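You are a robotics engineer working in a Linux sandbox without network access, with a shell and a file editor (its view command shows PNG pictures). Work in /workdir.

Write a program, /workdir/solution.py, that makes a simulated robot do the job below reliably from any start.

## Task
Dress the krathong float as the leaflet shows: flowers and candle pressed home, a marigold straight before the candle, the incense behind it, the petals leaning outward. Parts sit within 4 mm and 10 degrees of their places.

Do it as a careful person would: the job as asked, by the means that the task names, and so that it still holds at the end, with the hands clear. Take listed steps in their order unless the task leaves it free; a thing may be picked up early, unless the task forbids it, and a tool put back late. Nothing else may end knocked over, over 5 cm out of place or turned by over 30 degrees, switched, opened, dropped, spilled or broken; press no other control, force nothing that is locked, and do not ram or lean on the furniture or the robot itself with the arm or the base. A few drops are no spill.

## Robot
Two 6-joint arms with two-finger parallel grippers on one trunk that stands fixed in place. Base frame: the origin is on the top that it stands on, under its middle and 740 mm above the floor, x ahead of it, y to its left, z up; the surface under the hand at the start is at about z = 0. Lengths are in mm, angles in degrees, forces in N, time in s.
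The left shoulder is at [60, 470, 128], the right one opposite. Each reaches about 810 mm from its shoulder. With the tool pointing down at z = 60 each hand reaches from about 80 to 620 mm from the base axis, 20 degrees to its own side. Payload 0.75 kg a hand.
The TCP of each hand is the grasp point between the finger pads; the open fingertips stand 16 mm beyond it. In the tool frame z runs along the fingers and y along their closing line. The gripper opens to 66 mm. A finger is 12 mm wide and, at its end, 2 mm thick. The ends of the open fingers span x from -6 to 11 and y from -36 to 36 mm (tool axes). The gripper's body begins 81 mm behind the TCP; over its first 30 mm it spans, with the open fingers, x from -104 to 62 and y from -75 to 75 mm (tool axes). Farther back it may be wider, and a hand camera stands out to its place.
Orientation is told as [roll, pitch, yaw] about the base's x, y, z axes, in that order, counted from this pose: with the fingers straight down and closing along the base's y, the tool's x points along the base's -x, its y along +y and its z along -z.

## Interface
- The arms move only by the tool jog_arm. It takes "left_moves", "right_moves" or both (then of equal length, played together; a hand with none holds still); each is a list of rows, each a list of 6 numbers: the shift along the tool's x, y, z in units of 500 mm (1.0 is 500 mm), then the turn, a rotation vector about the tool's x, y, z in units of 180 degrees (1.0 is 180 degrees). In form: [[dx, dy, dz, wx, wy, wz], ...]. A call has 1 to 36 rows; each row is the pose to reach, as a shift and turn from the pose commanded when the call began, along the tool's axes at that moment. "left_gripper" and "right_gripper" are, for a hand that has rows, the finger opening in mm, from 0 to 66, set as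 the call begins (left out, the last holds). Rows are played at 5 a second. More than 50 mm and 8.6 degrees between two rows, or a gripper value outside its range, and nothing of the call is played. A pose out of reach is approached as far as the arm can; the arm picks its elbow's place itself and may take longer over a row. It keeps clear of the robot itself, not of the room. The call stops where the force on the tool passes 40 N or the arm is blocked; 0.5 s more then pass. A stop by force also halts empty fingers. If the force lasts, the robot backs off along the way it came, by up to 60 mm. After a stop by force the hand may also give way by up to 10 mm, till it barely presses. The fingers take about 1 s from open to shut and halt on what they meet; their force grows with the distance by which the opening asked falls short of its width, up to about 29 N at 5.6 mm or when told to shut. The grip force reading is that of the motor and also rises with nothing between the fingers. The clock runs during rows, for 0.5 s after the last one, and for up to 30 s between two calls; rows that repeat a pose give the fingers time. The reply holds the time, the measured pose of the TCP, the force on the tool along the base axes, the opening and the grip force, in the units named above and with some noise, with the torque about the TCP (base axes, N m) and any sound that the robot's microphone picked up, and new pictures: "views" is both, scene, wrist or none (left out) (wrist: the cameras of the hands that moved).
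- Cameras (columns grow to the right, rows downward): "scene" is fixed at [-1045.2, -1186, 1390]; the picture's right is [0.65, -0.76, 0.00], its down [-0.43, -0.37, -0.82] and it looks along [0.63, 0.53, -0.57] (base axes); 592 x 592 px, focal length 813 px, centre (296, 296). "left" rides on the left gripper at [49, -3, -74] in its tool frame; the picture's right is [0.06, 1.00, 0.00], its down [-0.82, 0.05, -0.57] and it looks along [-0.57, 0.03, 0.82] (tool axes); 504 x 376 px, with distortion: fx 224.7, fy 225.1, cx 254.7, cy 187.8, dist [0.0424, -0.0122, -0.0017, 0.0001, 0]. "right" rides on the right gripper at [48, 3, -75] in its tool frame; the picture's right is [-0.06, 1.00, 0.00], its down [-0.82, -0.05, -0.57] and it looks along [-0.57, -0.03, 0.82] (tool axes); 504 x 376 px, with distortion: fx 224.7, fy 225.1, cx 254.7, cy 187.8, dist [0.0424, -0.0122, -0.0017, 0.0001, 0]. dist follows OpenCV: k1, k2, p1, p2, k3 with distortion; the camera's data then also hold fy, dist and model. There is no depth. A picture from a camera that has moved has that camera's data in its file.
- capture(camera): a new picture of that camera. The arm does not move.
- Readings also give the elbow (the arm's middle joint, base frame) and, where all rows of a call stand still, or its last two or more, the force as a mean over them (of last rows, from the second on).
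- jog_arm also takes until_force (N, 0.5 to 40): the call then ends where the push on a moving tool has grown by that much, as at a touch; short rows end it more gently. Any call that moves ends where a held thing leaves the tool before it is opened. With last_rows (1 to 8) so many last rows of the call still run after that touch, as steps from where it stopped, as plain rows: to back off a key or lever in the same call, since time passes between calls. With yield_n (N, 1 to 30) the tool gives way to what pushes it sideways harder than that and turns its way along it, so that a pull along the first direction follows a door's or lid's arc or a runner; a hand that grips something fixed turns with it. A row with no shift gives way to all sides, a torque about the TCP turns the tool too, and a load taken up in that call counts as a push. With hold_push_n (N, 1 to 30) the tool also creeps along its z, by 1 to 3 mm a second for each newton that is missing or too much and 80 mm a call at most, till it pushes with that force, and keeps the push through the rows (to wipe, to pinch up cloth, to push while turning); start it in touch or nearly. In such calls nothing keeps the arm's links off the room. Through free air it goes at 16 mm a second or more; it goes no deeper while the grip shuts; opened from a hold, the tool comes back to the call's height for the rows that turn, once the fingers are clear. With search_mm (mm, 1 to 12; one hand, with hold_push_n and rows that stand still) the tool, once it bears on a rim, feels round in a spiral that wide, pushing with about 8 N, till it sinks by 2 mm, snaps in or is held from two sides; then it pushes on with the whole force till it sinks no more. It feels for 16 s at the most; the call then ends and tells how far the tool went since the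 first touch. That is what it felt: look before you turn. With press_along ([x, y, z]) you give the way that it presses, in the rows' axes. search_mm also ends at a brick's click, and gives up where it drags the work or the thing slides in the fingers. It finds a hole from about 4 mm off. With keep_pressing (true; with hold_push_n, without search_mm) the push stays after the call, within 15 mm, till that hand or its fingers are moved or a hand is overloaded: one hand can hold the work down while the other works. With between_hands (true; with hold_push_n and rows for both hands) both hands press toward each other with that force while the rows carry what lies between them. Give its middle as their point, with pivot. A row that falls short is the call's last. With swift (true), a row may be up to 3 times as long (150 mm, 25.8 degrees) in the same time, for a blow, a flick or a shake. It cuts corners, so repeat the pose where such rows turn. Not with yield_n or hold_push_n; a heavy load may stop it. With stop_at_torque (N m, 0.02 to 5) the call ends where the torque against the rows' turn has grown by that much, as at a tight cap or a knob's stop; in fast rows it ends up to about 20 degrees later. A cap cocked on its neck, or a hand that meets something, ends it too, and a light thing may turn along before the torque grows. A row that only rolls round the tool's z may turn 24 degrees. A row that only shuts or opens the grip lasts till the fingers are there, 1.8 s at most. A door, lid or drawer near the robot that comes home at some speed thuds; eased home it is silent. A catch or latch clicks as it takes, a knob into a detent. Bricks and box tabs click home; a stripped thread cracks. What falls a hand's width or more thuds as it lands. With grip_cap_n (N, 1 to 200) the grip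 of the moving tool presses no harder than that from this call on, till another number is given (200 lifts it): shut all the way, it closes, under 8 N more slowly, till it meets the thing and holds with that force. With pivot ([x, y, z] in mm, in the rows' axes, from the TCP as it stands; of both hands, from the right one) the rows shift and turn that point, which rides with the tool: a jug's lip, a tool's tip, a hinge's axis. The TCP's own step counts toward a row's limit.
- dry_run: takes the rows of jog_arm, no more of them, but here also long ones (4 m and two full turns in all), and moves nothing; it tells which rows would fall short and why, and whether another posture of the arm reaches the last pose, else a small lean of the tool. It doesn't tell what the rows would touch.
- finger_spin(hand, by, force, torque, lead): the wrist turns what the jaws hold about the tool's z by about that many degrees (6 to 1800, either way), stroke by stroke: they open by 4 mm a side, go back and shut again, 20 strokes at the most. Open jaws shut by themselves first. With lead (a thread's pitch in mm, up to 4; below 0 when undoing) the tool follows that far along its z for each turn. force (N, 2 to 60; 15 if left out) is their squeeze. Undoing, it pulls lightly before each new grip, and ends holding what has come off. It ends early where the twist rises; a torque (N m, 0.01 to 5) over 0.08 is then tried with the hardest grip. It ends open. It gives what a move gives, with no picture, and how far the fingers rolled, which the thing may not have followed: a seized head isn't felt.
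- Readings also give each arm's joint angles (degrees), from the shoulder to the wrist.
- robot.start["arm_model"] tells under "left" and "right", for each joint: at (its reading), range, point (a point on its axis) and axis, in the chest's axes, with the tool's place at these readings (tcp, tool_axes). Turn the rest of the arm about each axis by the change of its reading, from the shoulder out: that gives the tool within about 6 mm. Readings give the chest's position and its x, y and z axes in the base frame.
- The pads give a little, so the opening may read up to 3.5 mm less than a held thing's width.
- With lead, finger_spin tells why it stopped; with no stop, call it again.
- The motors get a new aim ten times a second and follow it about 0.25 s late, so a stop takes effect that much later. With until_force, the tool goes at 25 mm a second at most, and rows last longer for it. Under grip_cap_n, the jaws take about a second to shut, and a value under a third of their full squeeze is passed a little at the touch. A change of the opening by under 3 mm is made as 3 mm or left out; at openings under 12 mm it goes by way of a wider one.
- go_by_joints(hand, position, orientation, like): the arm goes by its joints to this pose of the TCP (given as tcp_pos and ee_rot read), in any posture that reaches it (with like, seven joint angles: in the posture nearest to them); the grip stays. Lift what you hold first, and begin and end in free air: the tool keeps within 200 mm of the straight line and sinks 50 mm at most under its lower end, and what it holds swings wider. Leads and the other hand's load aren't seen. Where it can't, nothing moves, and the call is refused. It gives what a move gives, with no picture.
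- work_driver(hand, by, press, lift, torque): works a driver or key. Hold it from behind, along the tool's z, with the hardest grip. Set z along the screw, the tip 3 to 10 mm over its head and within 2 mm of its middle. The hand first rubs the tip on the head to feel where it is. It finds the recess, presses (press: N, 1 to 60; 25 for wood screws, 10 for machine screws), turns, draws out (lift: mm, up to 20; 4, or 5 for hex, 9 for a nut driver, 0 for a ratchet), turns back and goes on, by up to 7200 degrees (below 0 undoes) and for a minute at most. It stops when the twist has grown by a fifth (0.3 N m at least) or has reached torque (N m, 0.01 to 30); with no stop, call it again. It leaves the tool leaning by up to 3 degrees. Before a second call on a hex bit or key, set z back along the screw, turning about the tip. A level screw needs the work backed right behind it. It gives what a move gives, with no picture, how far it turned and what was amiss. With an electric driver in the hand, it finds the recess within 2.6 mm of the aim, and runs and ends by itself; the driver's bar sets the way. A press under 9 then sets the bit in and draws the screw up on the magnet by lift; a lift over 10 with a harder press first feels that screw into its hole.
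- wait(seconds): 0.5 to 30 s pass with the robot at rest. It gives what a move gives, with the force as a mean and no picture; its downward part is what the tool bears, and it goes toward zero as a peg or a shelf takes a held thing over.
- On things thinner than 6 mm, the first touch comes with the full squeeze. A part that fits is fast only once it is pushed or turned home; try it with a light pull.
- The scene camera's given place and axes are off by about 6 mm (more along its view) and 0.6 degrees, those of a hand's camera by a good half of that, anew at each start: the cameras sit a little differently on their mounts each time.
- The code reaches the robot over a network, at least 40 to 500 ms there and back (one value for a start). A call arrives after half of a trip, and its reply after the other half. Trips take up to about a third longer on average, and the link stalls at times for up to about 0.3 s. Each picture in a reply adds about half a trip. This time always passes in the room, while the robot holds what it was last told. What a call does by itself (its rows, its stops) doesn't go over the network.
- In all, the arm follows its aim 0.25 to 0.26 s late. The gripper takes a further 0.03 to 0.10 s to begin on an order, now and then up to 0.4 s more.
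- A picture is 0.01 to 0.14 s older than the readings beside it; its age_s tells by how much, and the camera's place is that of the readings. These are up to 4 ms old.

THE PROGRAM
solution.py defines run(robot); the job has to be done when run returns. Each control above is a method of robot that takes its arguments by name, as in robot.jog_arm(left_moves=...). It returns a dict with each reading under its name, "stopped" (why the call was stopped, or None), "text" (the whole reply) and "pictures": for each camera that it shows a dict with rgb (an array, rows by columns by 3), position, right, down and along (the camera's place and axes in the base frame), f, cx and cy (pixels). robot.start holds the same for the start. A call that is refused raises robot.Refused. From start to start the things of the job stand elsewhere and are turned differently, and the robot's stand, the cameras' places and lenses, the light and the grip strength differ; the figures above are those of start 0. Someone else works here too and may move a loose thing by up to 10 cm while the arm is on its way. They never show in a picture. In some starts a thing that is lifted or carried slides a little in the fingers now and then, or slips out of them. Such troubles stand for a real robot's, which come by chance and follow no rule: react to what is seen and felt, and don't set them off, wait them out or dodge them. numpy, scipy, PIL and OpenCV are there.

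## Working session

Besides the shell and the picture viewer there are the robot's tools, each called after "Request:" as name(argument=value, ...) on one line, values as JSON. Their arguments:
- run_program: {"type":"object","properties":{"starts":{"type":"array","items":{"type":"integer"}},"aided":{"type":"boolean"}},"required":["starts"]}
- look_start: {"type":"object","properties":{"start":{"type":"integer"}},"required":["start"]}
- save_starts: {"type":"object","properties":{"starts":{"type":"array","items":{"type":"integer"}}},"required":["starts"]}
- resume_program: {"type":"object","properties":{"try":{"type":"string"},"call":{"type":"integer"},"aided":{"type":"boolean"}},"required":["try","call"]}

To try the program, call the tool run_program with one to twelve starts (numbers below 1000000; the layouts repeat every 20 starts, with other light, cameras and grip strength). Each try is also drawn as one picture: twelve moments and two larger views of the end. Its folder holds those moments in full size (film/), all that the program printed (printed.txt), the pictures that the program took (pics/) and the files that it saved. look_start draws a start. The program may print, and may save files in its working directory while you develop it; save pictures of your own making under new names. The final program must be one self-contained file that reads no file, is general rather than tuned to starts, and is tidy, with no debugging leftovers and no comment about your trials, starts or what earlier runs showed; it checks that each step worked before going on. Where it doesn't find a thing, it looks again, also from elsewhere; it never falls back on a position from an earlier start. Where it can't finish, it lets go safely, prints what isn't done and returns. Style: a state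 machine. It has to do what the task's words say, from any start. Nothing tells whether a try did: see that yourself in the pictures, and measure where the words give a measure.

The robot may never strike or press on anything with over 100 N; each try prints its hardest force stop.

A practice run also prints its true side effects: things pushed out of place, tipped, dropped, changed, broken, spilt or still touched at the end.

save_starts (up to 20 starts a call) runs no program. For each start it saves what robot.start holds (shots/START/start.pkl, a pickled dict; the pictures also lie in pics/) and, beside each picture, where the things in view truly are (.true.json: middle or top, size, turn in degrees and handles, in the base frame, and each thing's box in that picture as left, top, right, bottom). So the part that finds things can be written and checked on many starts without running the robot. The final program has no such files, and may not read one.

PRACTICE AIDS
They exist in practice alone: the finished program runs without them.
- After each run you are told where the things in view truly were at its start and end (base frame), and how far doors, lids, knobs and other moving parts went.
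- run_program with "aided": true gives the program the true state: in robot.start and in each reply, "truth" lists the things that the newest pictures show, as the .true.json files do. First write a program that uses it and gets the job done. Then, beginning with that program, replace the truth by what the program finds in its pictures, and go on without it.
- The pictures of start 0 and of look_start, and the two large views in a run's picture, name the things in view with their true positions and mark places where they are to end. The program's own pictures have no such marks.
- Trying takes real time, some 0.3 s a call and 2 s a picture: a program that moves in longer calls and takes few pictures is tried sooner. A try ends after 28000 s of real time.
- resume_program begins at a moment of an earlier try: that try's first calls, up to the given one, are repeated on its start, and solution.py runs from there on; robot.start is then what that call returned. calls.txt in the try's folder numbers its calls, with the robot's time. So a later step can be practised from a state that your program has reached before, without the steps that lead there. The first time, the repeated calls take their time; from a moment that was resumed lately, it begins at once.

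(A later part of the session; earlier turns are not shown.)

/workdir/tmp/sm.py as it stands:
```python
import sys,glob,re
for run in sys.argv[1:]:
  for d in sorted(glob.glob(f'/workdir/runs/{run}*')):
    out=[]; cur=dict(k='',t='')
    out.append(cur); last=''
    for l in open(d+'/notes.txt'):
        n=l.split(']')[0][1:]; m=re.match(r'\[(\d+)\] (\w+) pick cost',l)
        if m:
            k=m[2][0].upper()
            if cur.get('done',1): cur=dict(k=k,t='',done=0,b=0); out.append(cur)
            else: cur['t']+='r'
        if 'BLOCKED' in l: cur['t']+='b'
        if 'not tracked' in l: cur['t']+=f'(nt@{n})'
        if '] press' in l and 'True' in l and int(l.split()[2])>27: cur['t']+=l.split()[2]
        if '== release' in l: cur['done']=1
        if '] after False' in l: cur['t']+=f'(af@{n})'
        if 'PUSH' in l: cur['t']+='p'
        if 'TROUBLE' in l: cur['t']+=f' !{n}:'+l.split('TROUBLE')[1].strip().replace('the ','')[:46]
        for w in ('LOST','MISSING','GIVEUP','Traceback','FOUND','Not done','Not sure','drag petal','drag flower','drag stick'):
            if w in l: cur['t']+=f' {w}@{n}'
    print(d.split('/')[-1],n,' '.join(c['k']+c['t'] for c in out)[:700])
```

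Request:
run_program(starts=[120,139,136,140,159,121,122,123,124,125,126,127], aided=true)

```text
start 120: the program ran to its end; ended at 1045 s after 585 calls; force stops 0; side effects: none; picture: runs/051_start120/film.png
truly, at the start (base frame, mm): banana trunk slice middle [354.0, 21.0, 18.0], turned -28.0 degrees; folded leaf petal middle [256.0, 346.0, 28.0], turned 93.0 degrees; folded leaf petal middle [244.0, 240.0, 50.0], turned -90.0 degrees; folded leaf petal middle [302.0, 330.0, 50.0], turned -90.0 degrees; folded leaf petal middle [302.0, 240.0, 50.0], turned -90.0 degrees; folded leaf petal middle [360.0, 330.0, 50.0], turned -90.0 degrees; folded leaf petal middle [360.0, 240.0, 50.0], turned -90.0 degrees; folded leaf petal middle [418.0, 330.0, 50.0], turned -90.0 degrees; folded leaf petal middle [418.0, 240.0, 50.0], turned -90.0 degrees; incense stick middle [360.0, -359.0, 74.0], turned -61.0 degrees; incense stick middle [447.0, -311.0, 74.0], turned -61.0 degrees; marigold flower middle [241.0, -152.0, 28.0], turned -98.0 degrees; globe amaranth flower middle [233.0, -207.0, 27.0], turned -98.0 degrees; marigold flower middle [296.0, -161.0, 28.0], turned -98.0 degrees; globe amaranth flower middle [288.0, -215.0, 27.0], turned -98.0 degrees; marigold flower middle [350.0, -169.0, 28.0], turned -98.0 degrees
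truly, at the end (base frame, mm): banana trunk slice middle [216.0, 95.0, 18.0], turned -33.0 degrees; folded leaf petal middle [265.0, 24.0, 60.0], turned 34.0 degrees; folded leaf petal middle [200.0, 10.0, 60.0], turned -11.0 degrees; folded leaf petal middle [301.0, 80.0, 60.0], turned 79.0 degrees; folded leaf petal middle [144.0, 46.0, 60.0], turned -56.0 degrees; folded leaf petal middle [287.0, 145.0, 60.0], turned 124.0 degrees; folded leaf petal middle [130.0, 111.0, 60.0], turned -101.0 degrees; folded leaf petal middle [231.0, 181.0, 60.0], turned 169.0 degrees; folded leaf petal middle [166.0, 167.0, 60.0], turned -146.0 degrees; incense stick middle [205.0, 112.0, 84.0], turned 167.0 degrees; incense stick middle [227.0, 108.0, 84.0], turned -25.0 degrees; incense stick middle [241.0, 95.0, 84.0], turned -9.0 degrees; marigold flower middle [171.0, 124.0, 38.0], turned -113.0 degrees; globe amaranth flower middle [267.0, 106.0, 37.0], turned 170.0 degrees; marigold flower middle [260.0, 67.0, 38.0], turned 21.0 degrees; globe amaranth flower middle [227.0, 44.0, 37.0], turned 23.0 degrees
[583] == choose
[583] == finish

start 139: the program ran to its end; ended at 965 s after 623 calls; force stops 0; side effects: none; picture: runs/051_start139/film.png
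truly, at the start (base frame, mm): banana trunk slice middle [360.0, 90.0, 18.0], turned -121.0 degrees; folded leaf petal middle [244.0, 347.0, 50.0], turned -69.0 degrees; folded leaf petal middle [276.0, 263.0, 50.0], turned -69.0 degrees; folded leaf petal middle [298.0, 368.0, 50.0], turned -69.0 degrees; folded leaf petal middle [330.0, 284.0, 50.0], turned -69.0 degrees; folded leaf petal middle [352.0, 389.0, 50.0], turned -69.0 degrees; folded leaf petal middle [384.0, 305.0, 50.0], turned -69.0 degrees; folded leaf petal middle [411.0, 397.0, 28.0], turned -68.0 degrees; folded leaf petal middle [438.0, 326.0, 50.0], turned -69.0 degrees; incense stick middle [350.0, -291.0, 74.0], turned -71.0 degrees; incense stick middle [397.0, -275.0, 74.0], turned -71.0 degrees; incense stick middle [445.0, -259.0, 74.0], turned -71.0 degrees; marigold flower middle [223.0, -119.0, 28.0], turned -87.0 degrees; globe amaranth flower middle [226.0, -174.0, 27.0], turned -87.0 degrees; marigold flower middle [277.0, -116.0, 28.0], turned -87.0 degrees; globe amaranth flower middle [280.0, -171.0, 27.0], turned -87.0 degrees
truly, at the end (base frame, mm): banana trunk slice middle [232.0, 105.0, 18.0], turned -110.0 degrees; folded leaf petal middle [172.0, 41.0, 60.0], turned -43.0 degrees; folded leaf petal middle [236.0, 18.0, 60.0], turned 2.0 degrees; folded leaf petal middle [145.0, 102.0, 60.0], turned -88.0 degrees; folded leaf petal middle [318.0, 108.0, 60.0], turned 92.0 degrees; folded leaf petal middle [291.0, 169.0, 60.0], turned 137.0 degrees; folded leaf petal middle [167.0, 164.0, 60.0], turned -133.0 degrees; folded leaf petal middle [296.0, 47.0, 60.0], turned 47.0 degrees; folded leaf petal middle [229.0, 192.0, 60.0], turned -178.0 degrees; incense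 stick middle [252.0, 101.0, 84.0], turned -138.0 degrees; incense stick middle [246.0, 116.0, 84.0], turned -58.0 degrees; incense stick middle [237.0, 80.0, 84.0], turned -88.0 degrees; marigold flower middle [250.0, 155.0, 38.0], turned 131.0 degrees; globe amaranth flower middle [280.0, 127.0, 37.0], turned -170.0 degrees; marigold flower middle [213.0, 55.0, 38.0], turned -57.0 degrees; globe amaranth flower middle [254.0, 57.0, 37.0], turned 13.0 degrees
[622] == choose
[622] == finish

start 136: the program ran to its end; ended at 860 s after 558 calls; force stops 0; side effects: none; picture: runs/051_start136/film.png
truly, at the start (base frame, mm): banana trunk slice middle [230.0, -2.0, 18.0], turned -7.0 degrees; folded leaf petal middle [284.0, 389.0, 50.0], turned -115.0 degrees; folded leaf petal middle [247.0, 308.0, 50.0], turned -115.0 degrees; folded leaf petal middle [337.0, 365.0, 50.0], turned -115.0 degrees; folded leaf petal middle [299.0, 283.0, 50.0], turned -115.0 degrees; folded leaf petal middle [390.0, 340.0, 50.0], turned -115.0 degrees; folded leaf petal middle [352.0, 259.0, 50.0], turned -115.0 degrees; folded leaf petal middle [442.0, 316.0, 50.0], turned -115.0 degrees; folded leaf petal middle [404.0, 234.0, 50.0], turned -115.0 degrees; incense stick middle [377.0, -355.0, 74.0], turned -100.0 degrees; incense stick middle [426.0, -364.0, 74.0], turned -100.0 degrees; marigold flower middle [190.0, -173.0, 28.0], turned -79.0 degrees; globe amaranth flower middle [200.0, -227.0, 27.0], turned -79.0 degrees; marigold flower middle [244.0, -163.0, 28.0], turned -79.0 degrees; globe amaranth flower middle [254.0, -217.0, 27.0], turned -79.0 degrees; marigold flower middle [298.0, -153.0, 28.0], turned -79.0 degrees
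truly, at the end (base frame, mm): banana trunk slice middle [191.0, 87.0, 18.0], turned -22.0 degrees; folded leaf petal middle [192.0, 0.0, 60.0], turned 1.0 degrees; folded leaf petal middle [130.0, 24.0, 60.0], turned -44.0 degrees; folded leaf petal middle [253.0, 26.0, 60.0], turned 46.0 degrees; folded leaf petal middle [128.0, 147.0, 60.0], turned -134.0 degrees; folded leaf petal middle [104.0, 86.0, 60.0], turned -89.0 degrees; folded leaf petal middle [190.0, 174.0, 60.0], turned -179.0 degrees; folded leaf petal middle [278.0, 87.0, 60.0], turned 91.0 degrees; folded leaf petal middle [252.0, 149.0, 60.0], turned 136.0 degrees; incense stick middle [211.0, 88.0, 84.0], turned 136.0 degrees; incense stick middle [200.0, 101.0, 84.0], turned -55.0 degrees; incense stick middle [175.0, 105.0, 84.0], turned -135.0 degrees; marigold flower middle [210.0, 136.0, 38.0], turned -149.0 degrees; globe amaranth flower middle [142.0, 66.0, 37.0], turned 105.0 degrees; marigold flower middle [171.0, 38.0, 38.0], turned -156.0 degrees; globe amaranth flower middle [211.0, 38.0, 37.0], turned 124.0 degrees
[557] == choose
[557] == finish

start 140: the program ran to its end; ended at 1235 s after 627 calls; force stops 0; side effects: none; picture: runs/051_start140/film.png
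truly, at the start (base frame, mm): banana trunk slice middle [354.0, 21.0, 18.0], turned -28.0 degrees; folded leaf petal middle [256.0, 346.0, 28.0], turned 93.0 degrees; folded leaf petal middle [302.0, 330.0, 50.0], turned -90.0 degrees; folded leaf petal middle [302.0, 240.0, 50.0], turned -90.0 degrees; folded leaf petal middle [360.0, 330.0, 50.0], turned -90.0 degrees; folded leaf petal middle [360.0, 240.0, 50.0], turned -90.0 degrees; folded leaf petal middle [418.0, 330.0, 50.0], turned -90.0 degrees; folded leaf petal middle [418.0, 240.0, 50.0], turned -90.0 degrees; incense stick middle [360.0, -359.0, 74.0], turned -61.0 degrees; incense stick middle [403.0, -335.0, 74.0], turned -61.0 degrees; incense stick middle [447.0, -311.0, 74.0], turned -61.0 degrees; marigold flower middle [241.0, -152.0, 28.0], turned -98.0 degrees; globe amaranth flower middle [233.0, -207.0, 27.0], turned -98.0 degrees; marigold flower middle [296.0, -161.0, 28.0], turned -98.0 degrees; globe amaranth flower middle [288.0, -215.0, 27.0], turned -98.0 degrees; marigold flower middle [350.0, -169.0, 28.0], turned -98.0 degrees
truly, at the end (base frame, mm): banana trunk slice middle [218.0, 100.0, 18.0], turned -29.0 degrees; folded leaf petal middle [271.0, 31.0, 60.0], turned 38.0 degrees; folded leaf petal middle [208.0, 14.0, 60.0], turned -7.0 degrees; folded leaf petal middle [304.0, 89.0, 60.0], turned 83.0 degrees; folded leaf petal middle [150.0, 46.0, 60.0], turned -52.0 degrees; folded leaf petal middle [287.0, 153.0, 60.0], turned 128.0 degrees; folded leaf petal middle [132.0, 110.0, 60.0], turned -97.0 degrees; folded leaf petal middle [229.0, 186.0, 60.0], turned 173.0 degrees; folded leaf petal middle [164.0, 168.0, 60.0], turned -142.0 degrees; incense stick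 middle [204.0, 120.0, 84.0], turned 173.0 degrees; incense stick middle [225.0, 113.0, 84.0], turned -37.0 degrees; incense stick middle [244.0, 102.0, 84.0], turned 10.0 degrees; marigold flower middle [172.0, 126.0, 38.0], turned -149.0 degrees; globe amaranth flower middle [269.0, 114.0, 37.0], turned 180.0 degrees; marigold flower middle [264.0, 74.0, 38.0], turned 50.0 degrees; globe amaranth flower middle [233.0, 49.0, 37.0], turned -94.0 degrees
[625] == choose
[625] == finish

start 159: the program ran to its end; ended at 955 s after 587 calls; force stops 0; side effects: none; picture: runs/051_start159/film.png
truly, at the start (base frame, mm): banana trunk slice middle [360.0, 90.0, 18.0], turned -121.0 degrees; folded leaf petal middle [244.0, 347.0, 50.0], turned -69.0 degrees; folded leaf petal middle [276.0, 263.0, 50.0], turned -69.0 degrees; folded leaf petal middle [298.0, 368.0, 50.0], turned -69.0 degrees; folded leaf petal middle [330.0, 284.0, 50.0], turned -69.0 degrees; folded leaf petal middle [352.0, 389.0, 50.0], turned -69.0 degrees; folded leaf petal middle [384.0, 305.0, 50.0], turned -69.0 degrees; folded leaf petal middle [411.0, 397.0, 28.0], turned -68.0 degrees; folded leaf petal middle [438.0, 326.0, 50.0], turned -69.0 degrees; incense stick middle [350.0, -291.0, 74.0], turned -71.0 degrees; incense stick middle [397.0, -275.0, 74.0], turned -71.0 degrees; marigold flower middle [223.0, -119.0, 28.0], turned -87.0 degrees; globe amaranth flower middle [226.0, -174.0, 27.0], turned -87.0 degrees; marigold flower middle [277.0, -116.0, 28.0], turned -87.0 degrees; globe amaranth flower middle [280.0, -171.0, 27.0], turned -87.0 degrees; marigold flower middle [332.0, -113.0, 28.0], turned -87.0 degrees
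truly, at the end (base frame, mm): banana trunk slice middle [232.0, 103.0, 18.0], turned -111.0 degrees; folded leaf petal middle [235.0, 16.0, 60.0], turned 2.0 degrees; folded leaf petal middle [173.0, 39.0, 60.0], turned -43.0 degrees; folded leaf petal middle [146.0, 100.0, 60.0], turned -88.0 degrees; folded leaf petal middle [292.0, 166.0, 60.0], turned 137.0 degrees; folded leaf petal middle [169.0, 163.0, 60.0], turned -133.0 degrees; folded leaf petal middle [296.0, 44.0, 60.0], turned 47.0 degrees; folded leaf petal middle [230.0, 190.0, 60.0], turned -178.0 degrees; incense stick middle [250.0, 92.0, 84.0], turned -141.0 degrees; incense stick middle [247.0, 113.0, 84.0], turned -73.0 degrees; incense stick middle [240.0, 85.0, 84.0], turned -89.0 degrees; marigold flower middle [251.0, 152.0, 38.0], turned -140.0 degrees; globe amaranth flower middle [281.0, 125.0, 37.0], turned -178.0 degrees; marigold flower middle [214.0, 53.0, 38.0], turned 80.0 degrees; globe amaranth flower middle [254.0, 54.0, 37.0], turned 12.0 degrees; marigold flower middle [183.0, 122.0, 38.0], turned -122.0 degrees
[586] == choose
[586] == finish

start 121: the program ran to its end; ended at 1050 s after 605 calls; force stops 0; side effects: none; picture: runs/051_start121/film.png
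truly, at the start (base frame, mm): banana trunk slice middle [243.0, 61.0, 18.0], turned 148.0 degrees; folded leaf petal middle [274.0, 422.0, 50.0], turned -115.0 degrees; folded leaf petal middle [236.0, 340.0, 50.0], turned -115.0 degrees; folded leaf petal middle [326.0, 397.0, 50.0], turned -115.0 degrees; folded leaf petal middle [288.0, 316.0, 50.0], turned -115.0 degrees; folded leaf petal middle [379.0, 373.0, 50.0], turned -115.0 degrees; folded leaf petal middle [341.0, 291.0, 50.0], turned -115.0 degrees; folded leaf petal middle [431.0, 348.0, 50.0], turned -115.0 degrees; folded leaf petal middle [393.0, 267.0, 50.0], turned -115.0 degrees; incense stick middle [252.0, -302.0, 74.0], turned -79.0 degrees; incense stick middle [301.0, -293.0, 74.0], turned -79.0 degrees; incense stick middle [350.0, -283.0, 74.0], turned -79.0 degrees; marigold flower middle [194.0, -130.0, 28.0], turned -83.0 degrees; globe amaranth flower middle [201.0, -184.0, 27.0], turned -83.0 degrees; marigold flower middle [249.0, -123.0, 28.0], turned -83.0 degrees; globe amaranth flower middle [256.0, -177.0, 27.0], turned -83.0 degrees
truly, at the end (base frame, mm): banana trunk slice middle [235.0, 109.0, 18.0], turned 146.0 degrees; folded leaf petal middle [162.0, 62.0, 60.0], turned -57.0 degrees; folded leaf petal middle [218.0, 24.0, 60.0], turned -12.0 degrees; folded leaf petal middle [150.0, 126.0, 60.0], turned -102.0 degrees; folded leaf petal middle [282.0, 36.0, 60.0], turned 33.0 degrees; folded leaf petal middle [319.0, 92.0, 60.0], turned 78.0 degrees; folded leaf petal middle [188.0, 182.0, 60.0], turned -147.0 degrees; folded leaf petal middle [308.0, 156.0, 60.0], turned 123.0 degrees; folded leaf petal middle [253.0, 194.0, 60.0], turned 168.0 degrees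; incense stick middle [245.0, 86.0, 84.0], turned 176.0 degrees; incense stick middle [222.0, 90.0, 84.0], turned 148.0 degrees; incense stick middle [214.0, 105.0, 84.0], turned 63.0 degrees; marigold flower middle [265.0, 153.0, 38.0], turned 117.0 degrees; globe amaranth flower middle [245.0, 57.0, 37.0], turned -153.0 degrees; marigold flower middle [205.0, 65.0, 38.0], turned -127.0 degrees; globe amaranth flower middle [183.0, 99.0, 37.0], turned 27.0 degrees
[604] == choose
[604] == finish

start 122: the program ran to its end; ended at 903 s after 555 calls; force stops 0; side effects: none; picture: runs/051_start122/film.png
truly, at the start (base frame, mm): banana trunk slice middle [270.0, 68.0, 18.0], turned 80.0 degrees; folded leaf petal middle [181.0, 343.0, 50.0], turned -101.0 degrees; folded leaf petal middle [165.0, 254.0, 50.0], turned -101.0 degrees; folded leaf petal middle [239.0, 332.0, 50.0], turned -101.0 degrees; folded leaf petal middle [222.0, 243.0, 50.0], turned -101.0 degrees; folded leaf petal middle [296.0, 321.0, 50.0], turned -101.0 degrees; folded leaf petal middle [279.0, 233.0, 50.0], turned -101.0 degrees; folded leaf petal middle [353.0, 311.0, 50.0], turned -101.0 degrees; folded leaf petal middle [336.0, 222.0, 50.0], turned -101.0 degrees; incense stick middle [259.0, -296.0, 74.0], turned -67.0 degrees; incense stick middle [305.0, -277.0, 74.0], turned -67.0 degrees; incense stick middle [351.0, -257.0, 74.0], turned -67.0 degrees; marigold flower middle [258.0, -122.0, 28.0], turned -89.0 degrees; globe amaranth flower middle [259.0, -177.0, 27.0], turned -89.0 degrees; marigold flower middle [313.0, -121.0, 28.0], turned -89.0 degrees; globe amaranth flower middle [314.0, -176.0, 27.0], turned -89.0 degrees
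truly, at the end (base frame, mm): banana trunk slice middle [212.0, 83.0, 18.0], turned 69.0 degrees; folded leaf petal middle [214.0, -4.0, 60.0], turned 1.0 degrees; folded leaf petal middle [275.0, 22.0, 60.0], turned 46.0 degrees; folded leaf petal middle [153.0, 20.0, 60.0], turned -44.0 degrees; folded leaf petal middle [126.0, 81.0, 60.0], turned -89.0 degrees; folded leaf petal middle [149.0, 143.0, 60.0], turned -134.0 degrees; folded leaf petal middle [299.0, 84.0, 60.0], turned 91.0 degrees; folded leaf petal middle [211.0, 170.0, 60.0], turned -179.0 degrees; folded leaf petal middle [272.0, 146.0, 60.0], turned 136.0 degrees; incense stick middle [191.0, 72.0, 84.0], turned 101.0 degrees; incense stick middle [191.0, 91.0, 84.0], turned 76.0 degrees; incense stick middle [208.0, 100.0, 84.0], turned 1.0 degrees; marigold flower middle [232.0, 132.0, 38.0], turned 172.0 degrees; globe amaranth flower middle [234.0, 34.0, 37.0], turned 132.0 degrees; marigold flower middle [163.0, 102.0, 38.0], turned 78.0 degrees; globe amaranth flower middle [261.0, 104.0, 37.0], turned 102.0 degrees
[554] == choose
[554] == finish

start 123: the program ran to its end; ended at 1259 s after 832 calls; force stops 0; side effects: none; picture: runs/051_start123/film.png
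truly, at the start (base frame, mm): banana trunk slice middle [201.0, 23.0, 18.0], turned 131.0 degrees; folded leaf petal middle [147.0, 294.0, 50.0], turned -73.0 degrees; folded leaf petal middle [173.0, 208.0, 50.0], turned -73.0 degrees; folded leaf petal middle [203.0, 311.0, 50.0], turned -73.0 degrees; folded leaf petal middle [229.0, 225.0, 50.0], turned -73.0 degrees; folded leaf petal middle [258.0, 328.0, 50.0], turned -73.0 degrees; folded leaf petal middle [284.0, 241.0, 50.0], turned -73.0 degrees; folded leaf petal middle [314.0, 344.0, 50.0], turned -73.0 degrees; folded leaf petal middle [340.0, 258.0, 50.0], turned -73.0 degrees; incense stick middle [269.0, -354.0, 74.0], turned -91.0 degrees; incense stick middle [319.0, -355.0, 74.0], turned -91.0 degrees; incense stick middle [369.0, -356.0, 74.0], turned -91.0 degrees; marigold flower middle [141.0, -176.0, 28.0], turned -89.0 degrees; globe amaranth flower middle [141.0, -231.0, 27.0], turned -89.0 degrees; marigold flower middle [196.0, -175.0, 28.0], turned -89.0 degrees; globe amaranth flower middle [196.0, -230.0, 27.0], turned -89.0 degrees
truly, at the end (base frame, mm): banana trunk slice middle [213.0, 83.0, 18.0], turned 117.0 degrees; folded leaf petal middle [157.0, 17.0, 60.0], turned -40.0 degrees; folded leaf petal middle [126.0, 76.0, 60.0], turned -85.0 degrees; folded leaf petal middle [280.0, 28.0, 60.0], turned 50.0 degrees; folded leaf petal middle [221.0, -3.0, 60.0], turned 5.0 degrees; folded leaf petal middle [300.0, 90.0, 60.0], turned 95.0 degrees; folded leaf petal middle [146.0, 139.0, 60.0], turned -130.0 degrees; folded leaf petal middle [207.0, 170.0, 60.0], turned -175.0 degrees; folded leaf petal middle [269.0, 150.0, 60.0], turned 140.0 degrees; incense stick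 middle [210.0, 66.0, 84.0], turned -130.0 degrees; incense stick middle [199.0, 77.0, 84.0], turned -145.0 degrees; incense stick middle [194.0, 98.0, 84.0], turned 152.0 degrees; marigold flower middle [189.0, 131.0, 38.0], turned -141.0 degrees; globe amaranth flower middle [263.0, 67.0, 37.0], turned -124.0 degrees; marigold flower middle [237.0, 36.0, 38.0], turned 16.0 degrees; globe amaranth flower middle [163.0, 100.0, 37.0], turned 0.0 degrees
[831] == choose
[831] == finish

start 124: the program ran to its end; ended at 1285 s after 661 calls; force stops 0; side effects: none; picture: runs/051_start124/film.png
truly, at the start (base frame, mm): banana trunk slice middle [357.0, 110.0, 18.0], turned -7.0 degrees; folded leaf petal middle [154.0, 364.0, 50.0], turned -73.0 degrees; folded leaf petal middle [180.0, 277.0, 50.0], turned -73.0 degrees; folded leaf petal middle [210.0, 380.0, 50.0], turned -73.0 degrees; folded leaf petal middle [236.0, 294.0, 50.0], turned -73.0 degrees; folded leaf petal middle [266.0, 397.0, 50.0], turned -73.0 degrees; folded leaf petal middle [291.0, 310.0, 50.0], turned -73.0 degrees; folded leaf petal middle [321.0, 413.0, 50.0], turned -73.0 degrees; folded leaf petal middle [347.0, 327.0, 50.0], turned -73.0 degrees; incense stick middle [262.0, -271.0, 74.0], turned -100.0 degrees; incense stick middle [312.0, -279.0, 74.0], turned -100.0 degrees; incense stick middle [361.0, -288.0, 74.0], turned -100.0 degrees; marigold flower middle [248.0, -35.0, 28.0], turned -113.0 degrees; globe amaranth flower middle [226.0, -86.0, 27.0], turned -113.0 degrees; marigold flower middle [298.0, -56.0, 28.0], turned -113.0 degrees; globe amaranth flower middle [277.0, -107.0, 27.0], turned -113.0 degrees
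truly, at the end (base frame, mm): banana trunk slice middle [248.0, 114.0, 18.0], turned -33.0 degrees; folded leaf petal middle [233.0, 29.0, 60.0], turned -10.0 degrees; folded leaf petal middle [162.0, 129.0, 60.0], turned -100.0 degrees; folded leaf petal middle [176.0, 65.0, 60.0], turned -55.0 degrees; folded leaf petal middle [333.0, 99.0, 60.0], turned 80.0 degrees; folded leaf petal middle [298.0, 44.0, 60.0], turned 35.0 degrees; folded leaf petal middle [198.0, 186.0, 60.0], turned -145.0 degrees; folded leaf petal middle [264.0, 200.0, 60.0], turned 170.0 degrees; folded leaf petal middle [319.0, 164.0, 60.0], turned 125.0 degrees; incense stick middle [271.0, 111.0, 84.0], turned -160.0 degrees; incense stick middle [256.0, 134.0, 84.0], turned -145.0 degrees; incense stick middle [235.0, 135.0, 84.0], turned 122.0 degrees; marigold flower middle [219.0, 70.0, 38.0], turned -147.0 degrees; globe amaranth flower middle [300.0, 126.0, 37.0], turned 170.0 degrees; marigold flower middle [203.0, 143.0, 38.0], turned 24.0 degrees; globe amaranth flower middle [196.0, 103.0, 37.0], turned -51.0 degrees
[660] == choose
[660] == finish

start 125: the program ran to its end; ended at 1047 s after 611 calls; force stops 0; side effects: none; picture: runs/051_start125/film.png
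truly, at the start (base frame, mm): banana trunk slice middle [375.0, 156.0, 18.0], turned 167.0 degrees; folded leaf petal middle [217.0, 412.0, 50.0], turned -82.0 degrees; folded leaf petal middle [230.0, 323.0, 50.0], turned -82.0 degrees; folded leaf petal middle [274.0, 420.0, 50.0], turned -82.0 degrees; folded leaf petal middle [287.0, 331.0, 50.0], turned -82.0 degrees; folded leaf petal middle [331.0, 429.0, 50.0], turned -82.0 degrees; folded leaf petal middle [345.0, 340.0, 50.0], turned -82.0 degrees; folded leaf petal middle [389.0, 437.0, 50.0], turned -82.0 degrees; folded leaf petal middle [402.0, 348.0, 50.0], turned -82.0 degrees; incense stick middle [314.0, -248.0, 74.0], turned -85.0 degrees; incense stick middle [364.0, -244.0, 74.0], turned -85.0 degrees; incense stick middle [414.0, -240.0, 74.0], turned -85.0 degrees; marigold flower middle [283.0, -42.0, 28.0], turned -94.0 degrees; globe amaranth flower middle [279.0, -97.0, 27.0], turned -94.0 degrees; marigold flower middle [338.0, -45.0, 28.0], turned -94.0 degrees; globe amaranth flower middle [334.0, -100.0, 27.0], turned -94.0 degrees
truly, at the end (base frame, mm): banana trunk slice middle [248.0, 117.0, 18.0], turned 163.0 degrees; folded leaf petal middle [193.0, 50.0, 60.0], turned -40.0 degrees; folded leaf petal middle [162.0, 108.0, 60.0], turned -85.0 degrees; folded leaf petal middle [257.0, 30.0, 60.0], turned 5.0 degrees; folded leaf petal middle [181.0, 172.0, 60.0], turned -130.0 degrees; folded leaf petal middle [241.0, 203.0, 60.0], turned -175.0 degrees; folded leaf petal middle [315.0, 61.0, 60.0], turned 50.0 degrees; folded leaf petal middle [304.0, 183.0, 60.0], turned 140.0 degrees; incense stick middle [260.0, 103.0, 84.0], turned 82.0 degrees; incense stick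 middle [228.0, 114.0, 84.0], turned 125.0 degrees; incense stick middle [239.0, 98.0, 84.0], turned 143.0 degrees; marigold flower middle [264.0, 167.0, 38.0], turned 150.0 degrees; marigold flower middle [198.0, 132.0, 38.0], turned 43.0 degrees; globe amaranth flower middle [224.0, 164.0, 37.0], turned -67.0 degrees; marigold flower middle [233.0, 66.0, 38.0], turned -70.0 degrees; globe amaranth flower middle [202.0, 92.0, 37.0], turned -50.0 degrees
[609] == choose
[609] == finish

start 126: the program ran to its end; ended at 1006 s after 628 calls; force stops 0; side effects: none; picture: runs/051_start126/film.png
truly, at the start (base frame, mm): banana trunk slice middle [344.0, 40.0, 18.0], turned 107.0 degrees; folded leaf petal middle [152.0, 329.0, 50.0], turned -93.0 degrees; folded leaf petal middle [147.0, 239.0, 50.0], turned -93.0 degrees; folded leaf petal middle [210.0, 326.0, 50.0], turned -93.0 degrees; folded leaf petal middle [205.0, 236.0, 50.0], turned -93.0 degrees; folded leaf petal middle [267.0, 323.0, 50.0], turned -93.0 degrees; folded leaf petal middle [263.0, 233.0, 50.0], turned -93.0 degrees; folded leaf petal middle [325.0, 319.0, 50.0], turned -93.0 degrees; folded leaf petal middle [321.0, 230.0, 50.0], turned -93.0 degrees; incense stick middle [243.0, -327.0, 74.0], turned -78.0 degrees; incense stick middle [292.0, -317.0, 74.0], turned -78.0 degrees; incense stick middle [341.0, -306.0, 74.0], turned -78.0 degrees; marigold flower middle [183.0, -152.0, 28.0], turned -89.0 degrees; globe amaranth flower middle [184.0, -207.0, 27.0], turned -89.0 degrees; marigold flower middle [238.0, -151.0, 28.0], turned -89.0 degrees; globe amaranth flower middle [239.0, -206.0, 27.0], turned -89.0 degrees
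truly, at the end (base frame, mm): banana trunk slice middle [269.0, 86.0, 18.0], turned 119.0 degrees; folded leaf petal middle [216.0, 18.0, 60.0], turned -38.0 degrees; folded leaf petal middle [201.0, 140.0, 60.0], turned -128.0 degrees; folded leaf petal middle [279.0, 0.0, 60.0], turned 7.0 degrees; folded leaf petal middle [355.0, 97.0, 60.0], turned 97.0 degrees; folded leaf petal middle [183.0, 76.0, 60.0], turned -83.0 degrees; folded leaf petal middle [260.0, 173.0, 60.0], turned -173.0 degrees; folded leaf petal middle [338.0, 33.0, 60.0], turned 52.0 degrees; folded leaf petal middle [323.0, 154.0, 60.0], turned 142.0 degrees; incense stick middle [267.0, 61.0, 84.0], turned -93.0 degrees; incense stick middle [254.0, 73.0, 84.0], turned -128.0 degrees; incense stick middle [254.0, 95.0, 84.0], turned -155.0 degrees; marigold flower middle [316.0, 112.0, 38.0], turned 128.0 degrees; globe amaranth flower middle [218.0, 101.0, 37.0], turned 82.0 degrees; marigold flower middle [295.0, 40.0, 38.0], turned 65.0 degrees; globe amaranth flower middle [255.0, 35.0, 37.0], turned 11.0 degrees
[627] == choose
[627] == finish

start 127: the program ran to its end; ended at 978 s after 584 calls; force stops 0; side effects: none; picture: runs/051_start127/film.png
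truly, at the start (base frame, mm): banana trunk slice middle [326.0, 93.0, 18.0], turned 166.0 degrees; folded leaf petal middle [258.0, 414.0, 50.0], turned -105.0 degrees; folded leaf petal middle [235.0, 327.0, 50.0], turned -105.0 degrees; folded leaf petal middle [314.0, 399.0, 50.0], turned -105.0 degrees; folded leaf petal middle [291.0, 312.0, 50.0], turned -105.0 degrees; folded leaf petal middle [370.0, 384.0, 50.0], turned -105.0 degrees; folded leaf petal middle [347.0, 297.0, 50.0], turned -105.0 degrees; folded leaf petal middle [426.0, 369.0, 50.0], turned -105.0 degrees; folded leaf petal middle [403.0, 282.0, 50.0], turned -105.0 degrees; incense stick middle [335.0, -301.0, 74.0], turned -69.0 degrees; incense stick middle [381.0, -283.0, 74.0], turned -69.0 degrees; marigold flower middle [271.0, -130.0, 28.0], turned -85.0 degrees; globe amaranth flower middle [275.0, -185.0, 27.0], turned -85.0 degrees; marigold flower middle [326.0, -126.0, 28.0], turned -85.0 degrees; globe amaranth flower middle [330.0, -181.0, 27.0], turned -85.0 degrees; marigold flower middle [380.0, -121.0, 28.0], turned -85.0 degrees
truly, at the end (base frame, mm): banana trunk slice middle [230.0, 108.0, 18.0], turned 162.0 degrees; folded leaf petal middle [237.0, 21.0, 60.0], turned 5.0 degrees; folded leaf petal middle [174.0, 42.0, 60.0], turned -40.0 degrees; folded leaf petal middle [296.0, 52.0, 60.0], turned 50.0 degrees; folded leaf petal middle [317.0, 114.0, 60.0], turned 95.0 degrees; folded leaf petal middle [143.0, 100.0, 60.0], turned -85.0 degrees; folded leaf petal middle [164.0, 165.0, 60.0], turned -130.0 degrees; folded leaf petal middle [287.0, 174.0, 60.0], turned 140.0 degrees; folded leaf petal middle [223.0, 194.0, 60.0], turned -175.0 degrees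; incense stick middle [247.0, 91.0, 84.0], turned 88.0 degrees; incense stick middle [228.0, 90.0, 84.0], turned 5.0 degrees; incense stick middle [207.0, 105.0, 84.0], turned -32.0 degrees; marigold flower middle [246.0, 158.0, 38.0], turned -145.0 degrees; globe amaranth flower middle [206.0, 155.0, 37.0], turned 113.0 degrees; marigold flower middle [214.0, 57.0, 38.0], turned -70.0 degrees; globe amaranth flower middle [277.0, 132.0, 37.0], turned 104.0 degrees
[583] == choose
[583] == finish
```

```bash
cd /workdir/tmp && python sm.py 051; grep -l "Not \(done\|sure\)" ../runs/051*/notes.txt; ls ../runs/051_start123
```

```text
051_start120 583  M M M M A A A A C I I I(nt@314)r FOUND@355 P P P P P P P
051_start121 604  M Mb M M Ab A A Ab C Ib I I P P P P P P Pb P
051_start122 554  M M M M A A A A C I I I FOUND@361 P P P P P P P P
051_start123 831  M Mb M Mb A Abb A A Cb I Ib Ibbbbbbbbbbbbbbbbbbb P P P P P P P P
051_start124 660  M Mb M M Abbbb A A A Cbbbb I I Ib FOUND@463 P P P P P P P P
051_start125 609  M31 Mb M Mb A A A A Cbb I Ib Ib P P P P P P P P
051_start126 627  M31 M M M A A A A Cbb Ibbb I Ib P P Pb P P P P P
051_start127 583  M M M M35 A A A A C I Ib I P P P P P Pbb P P
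051_start136 557  M M M M A A A A Cb I I Ib P P P P P P P P
051_start139 622  M M Mb M A A A A C Ibb I Ib FOUND@400 P P P P P P P
051_start140 625  M M M M A A A A C Ib I I(nt@333)r(nt@337)rbb FOUND@399 P P P P P P P
051_start159 586  M M M M A A A A C I I I FOUND@358 P P Pb P P P P
calls.txt
film
film.png
log.pkl
notes.txt
pics
printed.txt
solution.py
start.pkl
```

```bash
cd /workdir/runs && grep -n "incense pick cost" 051_start123/notes.txt; awk -F'[][]' '$2>=375 && $2<=470' 051_start123/notes.txt | cut -c1-190 | head -120; grep -A6 FOUND 051_start122/notes.txt | cut -c1-160;  grep -A6 FOUND 051_start124/notes.txt | cut -c1-160
```

```text
504:[302] incense pick cost 0.01 [ 366.7 -356.1    4. ] [  10.7   13.9  102.4   16.    87.1 -148.4] 91.12
547:[328] incense pick cost 0.02 [ 316.5 -352.3    4. ] [  12.8    5.9  113.9   16.9   83.3 -147.5] 91.12
617:[367] incense pick cost 0.02 [ 264.1 -351.4    4. ] [  18.2   -0.8  122.4   14.3   83.  -153.4] 91.12
[375] rise [ 0.6 -0.5  0.9  0.3 -0.5  0.4] [2.  0.2 1.2 2.7 0.8 0.2] 98
[376] == carry
[376] place cost 0.02 seat 11 [ 61.7  29.3  72.   29.5  82.1 -99. ]
[378] agree 269.5 61 61 3 0 0.0
[378] slice [200.4  26.6] 131.1 trim [-0.9 -0.   0.3] n 367 doubt [0.67, 0.59, 0.37, 0.26, 0.31, 0.28]
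[378] off [ 2.8 -3.  24.8] turn [-0.5 -0.9  0.1]
[378] == align
[380] agree 273.0 61 61 3 0 0.0
[380] slice [200.4  26.9] 131.1 trim [-0.8  0.   0.3] n 375 doubt [0.43, 0.4, 0.27, 0.17, 0.2, 0.26]
[380] in hand [-0.6 -0.3  0.2  0.1  0.3  0. ] slide 0.0 55 71 [0. 0.]
[380] off [ 2.7 -0.2 15.7] turn [-0.  -0.3  0. ]
[381] creep [0.9 0.5 0. ] left over [0.  1.8 1.3]
[382] creep [ 0.4  0.2 -0.4] left over [-1.4 -1.4 -2.4]
[383] agree 278.5 61 61 3 0 0.0
[383] slice [200.4  26.5] 131.1 trim [-1.   0.1  0.3] n 382 doubt [0.4, 0.36, 0.25, 0.17, 0.19, 0.26]
[383] in hand [-0.7 -0.3  0.1  0.1  0.6  0. ] slide 0.0 59 70 [0. 0.]
[383] off [0.7 1.2 6.9] turn [-0.8  0.5 -0.3]
[383] == enter
[384] creep [ 1.2  0.  -0.1] left over [-0.9 -3.2 -2.2]
[384] probe [ 0.9  3.2 -1.3] [-4.2 -7.   1.4]
[385] probe [ 1.1  4.3 -1.3] [-1.3 -4.4  5.2]
[385] entered [ 1.1  4.3 -1.3] [-1.3 -4.4  5.2]
[385] == back_off
[385] BLOCKED
[385] swing 2.48
[388] agree 269.0 58 59 4 0 0.0
[388] slice [200.3  27. ] 131.2 trim [-1.3  0.   0.3] n 359 doubt [0.5, 0.47, 0.28, 0.19, 0.22, 0.24]
[388] off [ 0.3  4.1 25.8] turn [-1.3  1.6 -0.7]
[388] == align
[390] agree 269.5 61 60 3 0 0.0
[390] slice [200.3  26.6] 131.1 trim [-1.   0.1  0.4] n 368 doubt [0.46, 0.42, 0.29, 0.18, 0.21, 0.25]
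[390] in hand [-0.3 -0.1  0.1  0.3 -0.   0. ] slide 0.0 63 71 [0. 0.]
[390] off [ 1.5 -1.4 16.7] turn [-0.4  0.3  0.2]
[391] creep [ 1.   0.5 -0.4] left over [-2.1 -0.1 -1.3]
[392] creep [0.8 0.4 0. ] left over [0.3 0.2 1.5]
[393] agree 263.0 60 60 2 0 0.0
[393] slice [200.3  26.7] 131.1 trim [-1.3  0.   0.4] n 377 doubt [0.52, 0.51, 0.26, 0.2, 0.21, 0.3]
[393] in hand [-0.3 -0.   0.2  0.4 -0.   0. ] slide 0.0 59 64 [0. 0.]
[393] off [-1.5 -0.7  3.4] turn [-1.3  1.5 -0.2]
[393] == enter
[394] creep [ 0.8 -0.2 -0.5] left over [-1.1 -2.4 -2. ]
[394] probe [ 1.1  2.4 -1.5] [-1.5 -3.2  3.3]
[395] probe [ 0.9  2.7 -1.5] [-2.4 -3.9  5.1]
[395] entered [ 0.9  2.7 -1.5] [-2.4 -3.9  5.1]
[395] == back_off
[395] BLOCKED
[395] swing 2.24
[398] agree 271.0 57 57 4 0 0.0
[398] slice [200.3  26.9] 131.2 trim [-1.4  0.   0.3] n 362 doubt [0.52, 0.49, 0.3, 0.2, 0.23, 0.25]
[398] off [ 2.4  2.3 27.3] turn [-1.1  1.6 -0.7]
[398] == align
[400] agree 267.5 61 61 3 0 0.0
[400] slice [200.4  27. ] 131.1 trim [-1.5 -0.1  0.4] n 361 doubt [0.46, 0.41, 0.28, 0.18, 0.21, 0.26]
[400] in hand [-0.5 -0.1  0.3 -0.2  0.1  0. ] slide 0.0 65 73 [-0.  0.]
[400] off [ 2.  -1.  16.4] turn [ 0.   0.2 -0.1]
[401] creep [ 1.   0.5 -0.2] left over [-2.   1.2  0.6]
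[402] creep [ 0.6  0.5 -0.2] left over [-0.7  0.7  1.5]
[403] agree 262.0 60 60 2 0 0.0
[403] slice [200.5  26.7] 131.0 trim [-1.3 -0.   0.4] n 380 doubt [0.52, 0.51, 0.26, 0.21, 0.21, 0.29]
[403] in hand [-0.6 -0.1  0.3 -0.2 -0.1 -0. ] slide 0.0 56 73 [-0.  0.]
[403] off [-0.2 -0.   3.8] turn [-0.8  1.3 -0.2]
[403] == enter
[404] creep [ 0.8 -0.1 -0.2] left over [-1.2 -2.  -2.3]
[404] probe [ 1.2  1.5 -1.2] [-2.9 -7.5  0.8]
[405] probe [ 1.   2.1 -1.1] [-3.1 -6.3  3.2]
[406] probe [ 0.2  2.5 -1.2] [-3.1 -6.2  6.4]
[406] entered [ 0.2  2.5 -1.2] [-3.1 -6.2  6.4]
[406] == back_off
[406] BLOCKED
[406] swing 3.25
[408] == carry
[408] place cost 0.06 seat 11 [ 61.8  29.   72.8  30.1  81.3 -99.2]
[410] agree 268.5 58 58 3 0 0.0
[410] slice [200.4  26.7] 131.1 trim [-0.9  0.   0.4] n 361 doubt [0.58, 0.54, 0.34, 0.22, 0.25, 0.27]
[410] off [ 1.8 -1.8 33.1] turn [ 0.1 -0.3  0. ]
[410] == align
[412] agree 275.0 62 62 3 0 0.0
[412] slice [200.4  26.6] 131.2 trim [-0.7  0.1  0.4] n 373 doubt [0.45, 0.4, 0.27, 0.18, 0.21, 0.26]
[412] off [-0.7  0.5 15.4] turn [ 0.1  0.3 -0.1]
[413] creep [ 0.7 -0.2 -0.2] left over [-1.7 -1.  -0.7]
[414] creep [0.7 0.2 0.2] left over [0.1 2.5 3. ]
[415] agree 261.0 62 62 2 0 0.0
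[415] slice [200.4  26.7] 131.1 trim [-0.9  0.   0.4] n 374 doubt [0.52, 0.5, 0.26, 0.21, 0.22, 0.3]
[415] off [-1.1 -2.5  1.6] turn [-1.5  0.9  0.2]
[415] == enter
[416] creep [ 0.6  0.1 -0.9] left over [-2.1 -1.7 -3.6]
[416] probe [2.7 2.4 0.1] [-0.2 -1.4  2. ]
[417] probe [ 0.8  2.1 -1. ] [-3.5 -6.2  3.3]
[418] probe [ 0.8  2.4 -1. ] [-1.3 -1.4  5.5]
[418] entered [ 0.8  2.4 -1. ] [-1.3 -1.4  5.5]
[418] == back_off
[418] BLOCKED
[418] swing 2.61
[421] agree 276.0 57 58 4 0 0.0
[421] slice [200.3  27. ] 131.2 trim [-1.5  0.   0.3] n 364 doubt [0.51, 0.48, 0.29, 0.2, 0.23, 0.25]
[421] off [ 0.3  4.2 25.9] turn [-0.9  1.  -0.7]
[421] == align
[423] agree 277.0 60 60 3 0 0.0
[423] slice [200.3  26.8] 131.1 trim [-1.1  0.   0.4] n 379 doubt [0.44, 0.4, 0.27, 0.18, 0.21, 0.24]
[423] off [-1.7 -0.5 16.3] turn [0.  0.5 0.5]
[424] creep [ 0.8 -0.3 -0.5] left over [-2.7 -0.1  1.1]
[425] creep [0.5 0.5 0.1] left over [-0.6 -0.4 -1.6]
[426] agree 267.5 62 62 3 0 0.0
[426] slice [200.5  26.7] 131.1 trim [-0.9  0.   0.4] n 385 doubt [0.52, 0.5, 0.25, 0.19, 0.2, 0.33]
[426] in hand [-0.7  0.1  0.2 -0.5  1.9  0. ] slide 0.0 69 82 [ 0. -0.]
[426] off [ 3.3 -0.4  6.7] turn [-0.9 -1.3  0. ]
[426] == enter
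[427] creep [ 1.3  0.7 -0.1] left over [-1.1 -0.9 -2.6]
[427] probe [ 1.1  0.9 -0.9] [-2.2 -5.9  3.6]
[428] probe [ 1.   1.7 -0.8] [-1.1 -3.1  4.9]
[428] entered [ 1.   1.7 -0.8] [-1.1 -3.1  4.9]
[428] == back_off
[428] BLOCKED
[428] swing 5.89
[431] agree 261.5 59 59 2 0 0.0
[431] slice [200.2  26.7] 131.1 trim [-1.2  0.   0.4] n 360 doubt [0.7, 0.64, 0.29, 0.23, 0.24, 0.3]
[431] off [-0.1  0.8 25.4] turn [-1.4 -0.1 -0.2]
[431] == align
[433] agree 272.0 59 58 3 0 0.0
[433] slice [200.4  26.6] 131.1 trim [-1.   0.1  0.4] n 367 doubt [0.43, 0.39, 0.27, 0.17, 0.2, 0.25]
[361] FOUND [147. 241.] 60.0 2.6 0
[363] agree 57 57 0 89 101
[363] petal rack [262.7 276.1] -11.8 trim [ 0.2 -0.1  0.2] n 89 doubt [0.87, 1.23, 0.77, 0.54, 0.41, 0.25]
[363] locate [15, 14] 67 0 [  3.3 -11.8   7.6] [-0.   6.2 -2.5  4.5  0.1 -0. ]
[363] == choose
[363] == draw_slice
[363] drag slice [-4.1 78.1  0. ] cost 0.39
[463] FOUND [174. 262.] 90.0 2.6 0
[465] agree 42 42 0 92 100
[465] petal rack [257.8 353.2] 17.8 trim [0.5 0.1 0.1] n 92 doubt [0.95, 0.89, 0.9, 0.41, 0.47, 0.26]
[465] locate [29, 30] 66 0 [ 2.8 -4.2  2.4] [ 0.   4.6 -0.5 -0.8  0.  -0.1]
[465] == choose
[465] == draw_slice
[465] drag slice [-2.1 43.6  0. ] cost 0.39
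```

```bash
cd /workdir/runs && awk -F'[][]' '$2>=426 && $2<=640' 051_start123/notes.txt | grep -E "off \[|probe|creep|place cost|entered|== enter|in hand" | awk '/== enter/{print prev; p=1} {if(p&&($0~/creep|entered|place cost/))print; if($0~/entered/)p=0; prev=$0} /place cost/{print}' | cut -c1-120 | head -90
```

```text
[426] off [ 3.3 -0.4  6.7] turn [-0.9 -1.3  0. ]
[427] creep [ 1.3  0.7 -0.1] left over [-1.1 -0.9 -2.6]
[428] entered [ 1.   1.7 -0.8] [-1.1 -3.1  4.9]
[436] off [-0.2  2.1  5.9] turn [-1.2  0.7 -0.4]
[437] creep [ 1.  -0.5  0. ] left over [-1.8 -2.7 -3.4]
[438] entered [2.1 2.4 0.2] [-2.8 -6.4  4.8]
[442] place cost 0.13 seat 11 [  60.8   29.8   72.7   33.    81.9 -101.4]
[449] off [-0.4 -1.4  4.8] turn [-1.   0.1 -0. ]
[450] creep [ 1.   0.4 -0.8] left over [-0.8 -1.7 -3.1]
[451] entered [ 0.2  3.8 -0.4] [-1.7 -2.6  5.2]
[460] off [-4.5  6.1  5.4] turn [ 2.3  3.4 -0.2]
[461] creep [ 0.8 -1.5  0.3] left over [-2.  -3.5 -2.4]
[464] entered [ 2.3  3.3 -2.2] [-2.  -4.6  7. ]
[473] off [-0.6 -0.8  5.1] turn [-0.5  1.  -0.2]
[474] creep [ 1.  -0.3 -0.7] left over [-0.8 -1.3 -1.5]
[476] entered [ 2.3  2.5 -2.1] [-2.7 -6.7  5.2]
[479] place cost 0.02 seat 11 [ 61.8  29.3  72.1  29.6  81.9 -98.9]
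[488] off [-1.2 -2.9  1.4] turn [-1.8  0.7 -0.1]
[489] creep [ 0.6  0.5 -0.8] left over [-1.4 -0.9 -1. ]
[490] entered [-0.1  2.3 -2.9] [1.1 0.6 4.6]
[500] off [-0.9  0.3  3.2] turn [-0.3  1.5 -0.1]
[501] creep [ 0.7 -0.3 -0.2] left over [-0.7 -2.4 -1.6]
[502] entered [ 1.2  2.2 -2.2] [-1.5 -4.2  4.2]
[511] off [-1.3 -0.7  4.8] turn [-0.7  1.   0.1]
[512] creep [ 0.9 -0.1 -1. ] left over [-1.  -1.5 -0.1]
[515] entered [ 2.2  4.9 -3.3] [-2.7 -6.   5.8]
[521] place cost 0.02 seat 11 [ 61.8  29.6  71.5  29.5  82.3 -99. ]
[528] off [-2.7 -2.   3.5] turn [-1.7  2.  -0. ]
[529] creep [ 0.7 -0.3 -0.9] left over [-0.3 -0.   0.8]
[529] entered [ 0.3  0.  -4.3] [-2.  -4.5  0. ]
[541] off [-1.6 -1.8  3.9] turn [-1.5  0.7  0.2]
[542] creep [ 0.8 -0.1 -0.7] left over [-2.3 -2.1 -3.1]
[543] entered [ 2.4  2.  -0.7] [-1.  -3.1  5.9]
[552] off [-1.4  1.   4.3] turn [-0.5  1.   0.1]
[553] creep [ 0.9 -0.3 -0.3] left over [-1.6 -1.2  0.7]
[553] entered [ 1.3  1.6 -4.2] [-2.  -4.9  1.6]
[558] place cost 0.02 seat 11 [ 61.8  29.2  72.2  29.6  81.9 -98.8]
[567] off [-2.4  1.6  5.8] turn [-0.1  1.7 -0.1]
[568] creep [ 1.  -0.6 -0.1] left over [-1.3  0.   0.6]
[568] entered [ 1.1 -0.9 -4.1] [-2.1 -5.7  1.2]
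[578] off [-0.8  0.   4. ] turn [-0.8  0.8  0.2]
[579] creep [ 0.8 -0.1 -0.4] left over [-1.6 -1.2 -1.8]
[580] entered [ 0.8  0.1 -4.5] [-2.2 -2.8  1. ]
[590] off [-0.6 -0.2  4.5] turn [-0.7  1.   0.1]
[591] creep [ 1.   0.2 -0.3] left over [-1.  -0.6 -0.2]
[592] entered [-0.2  0.6 -4.9] [-3.3 -5.7  0.8]
[598] place cost 0.01 seat 11 [ 62.8  26.7  76.1  27.1  76.2 -91.4]
[605] off [0.1 0.2 5.7] turn [-0.5  0.3  0.1]
[606] creep [ 1.  -0.3 -0.2] left over [-1.3 -2.9 -2.1]
[608] entered [ 1.9  2.2 -1.4] [-2.3 -5.4  7.5]
[616] off [-1.6 -1.   2.8] turn [-1.   1.1  0.3]
[617] creep [ 0.7 -0.2 -0.6] left over [-0.2  0.3  0.1]
[617] entered [ 0.2 -0.3 -3.6] [-3.9 -5.7  0.6]
```

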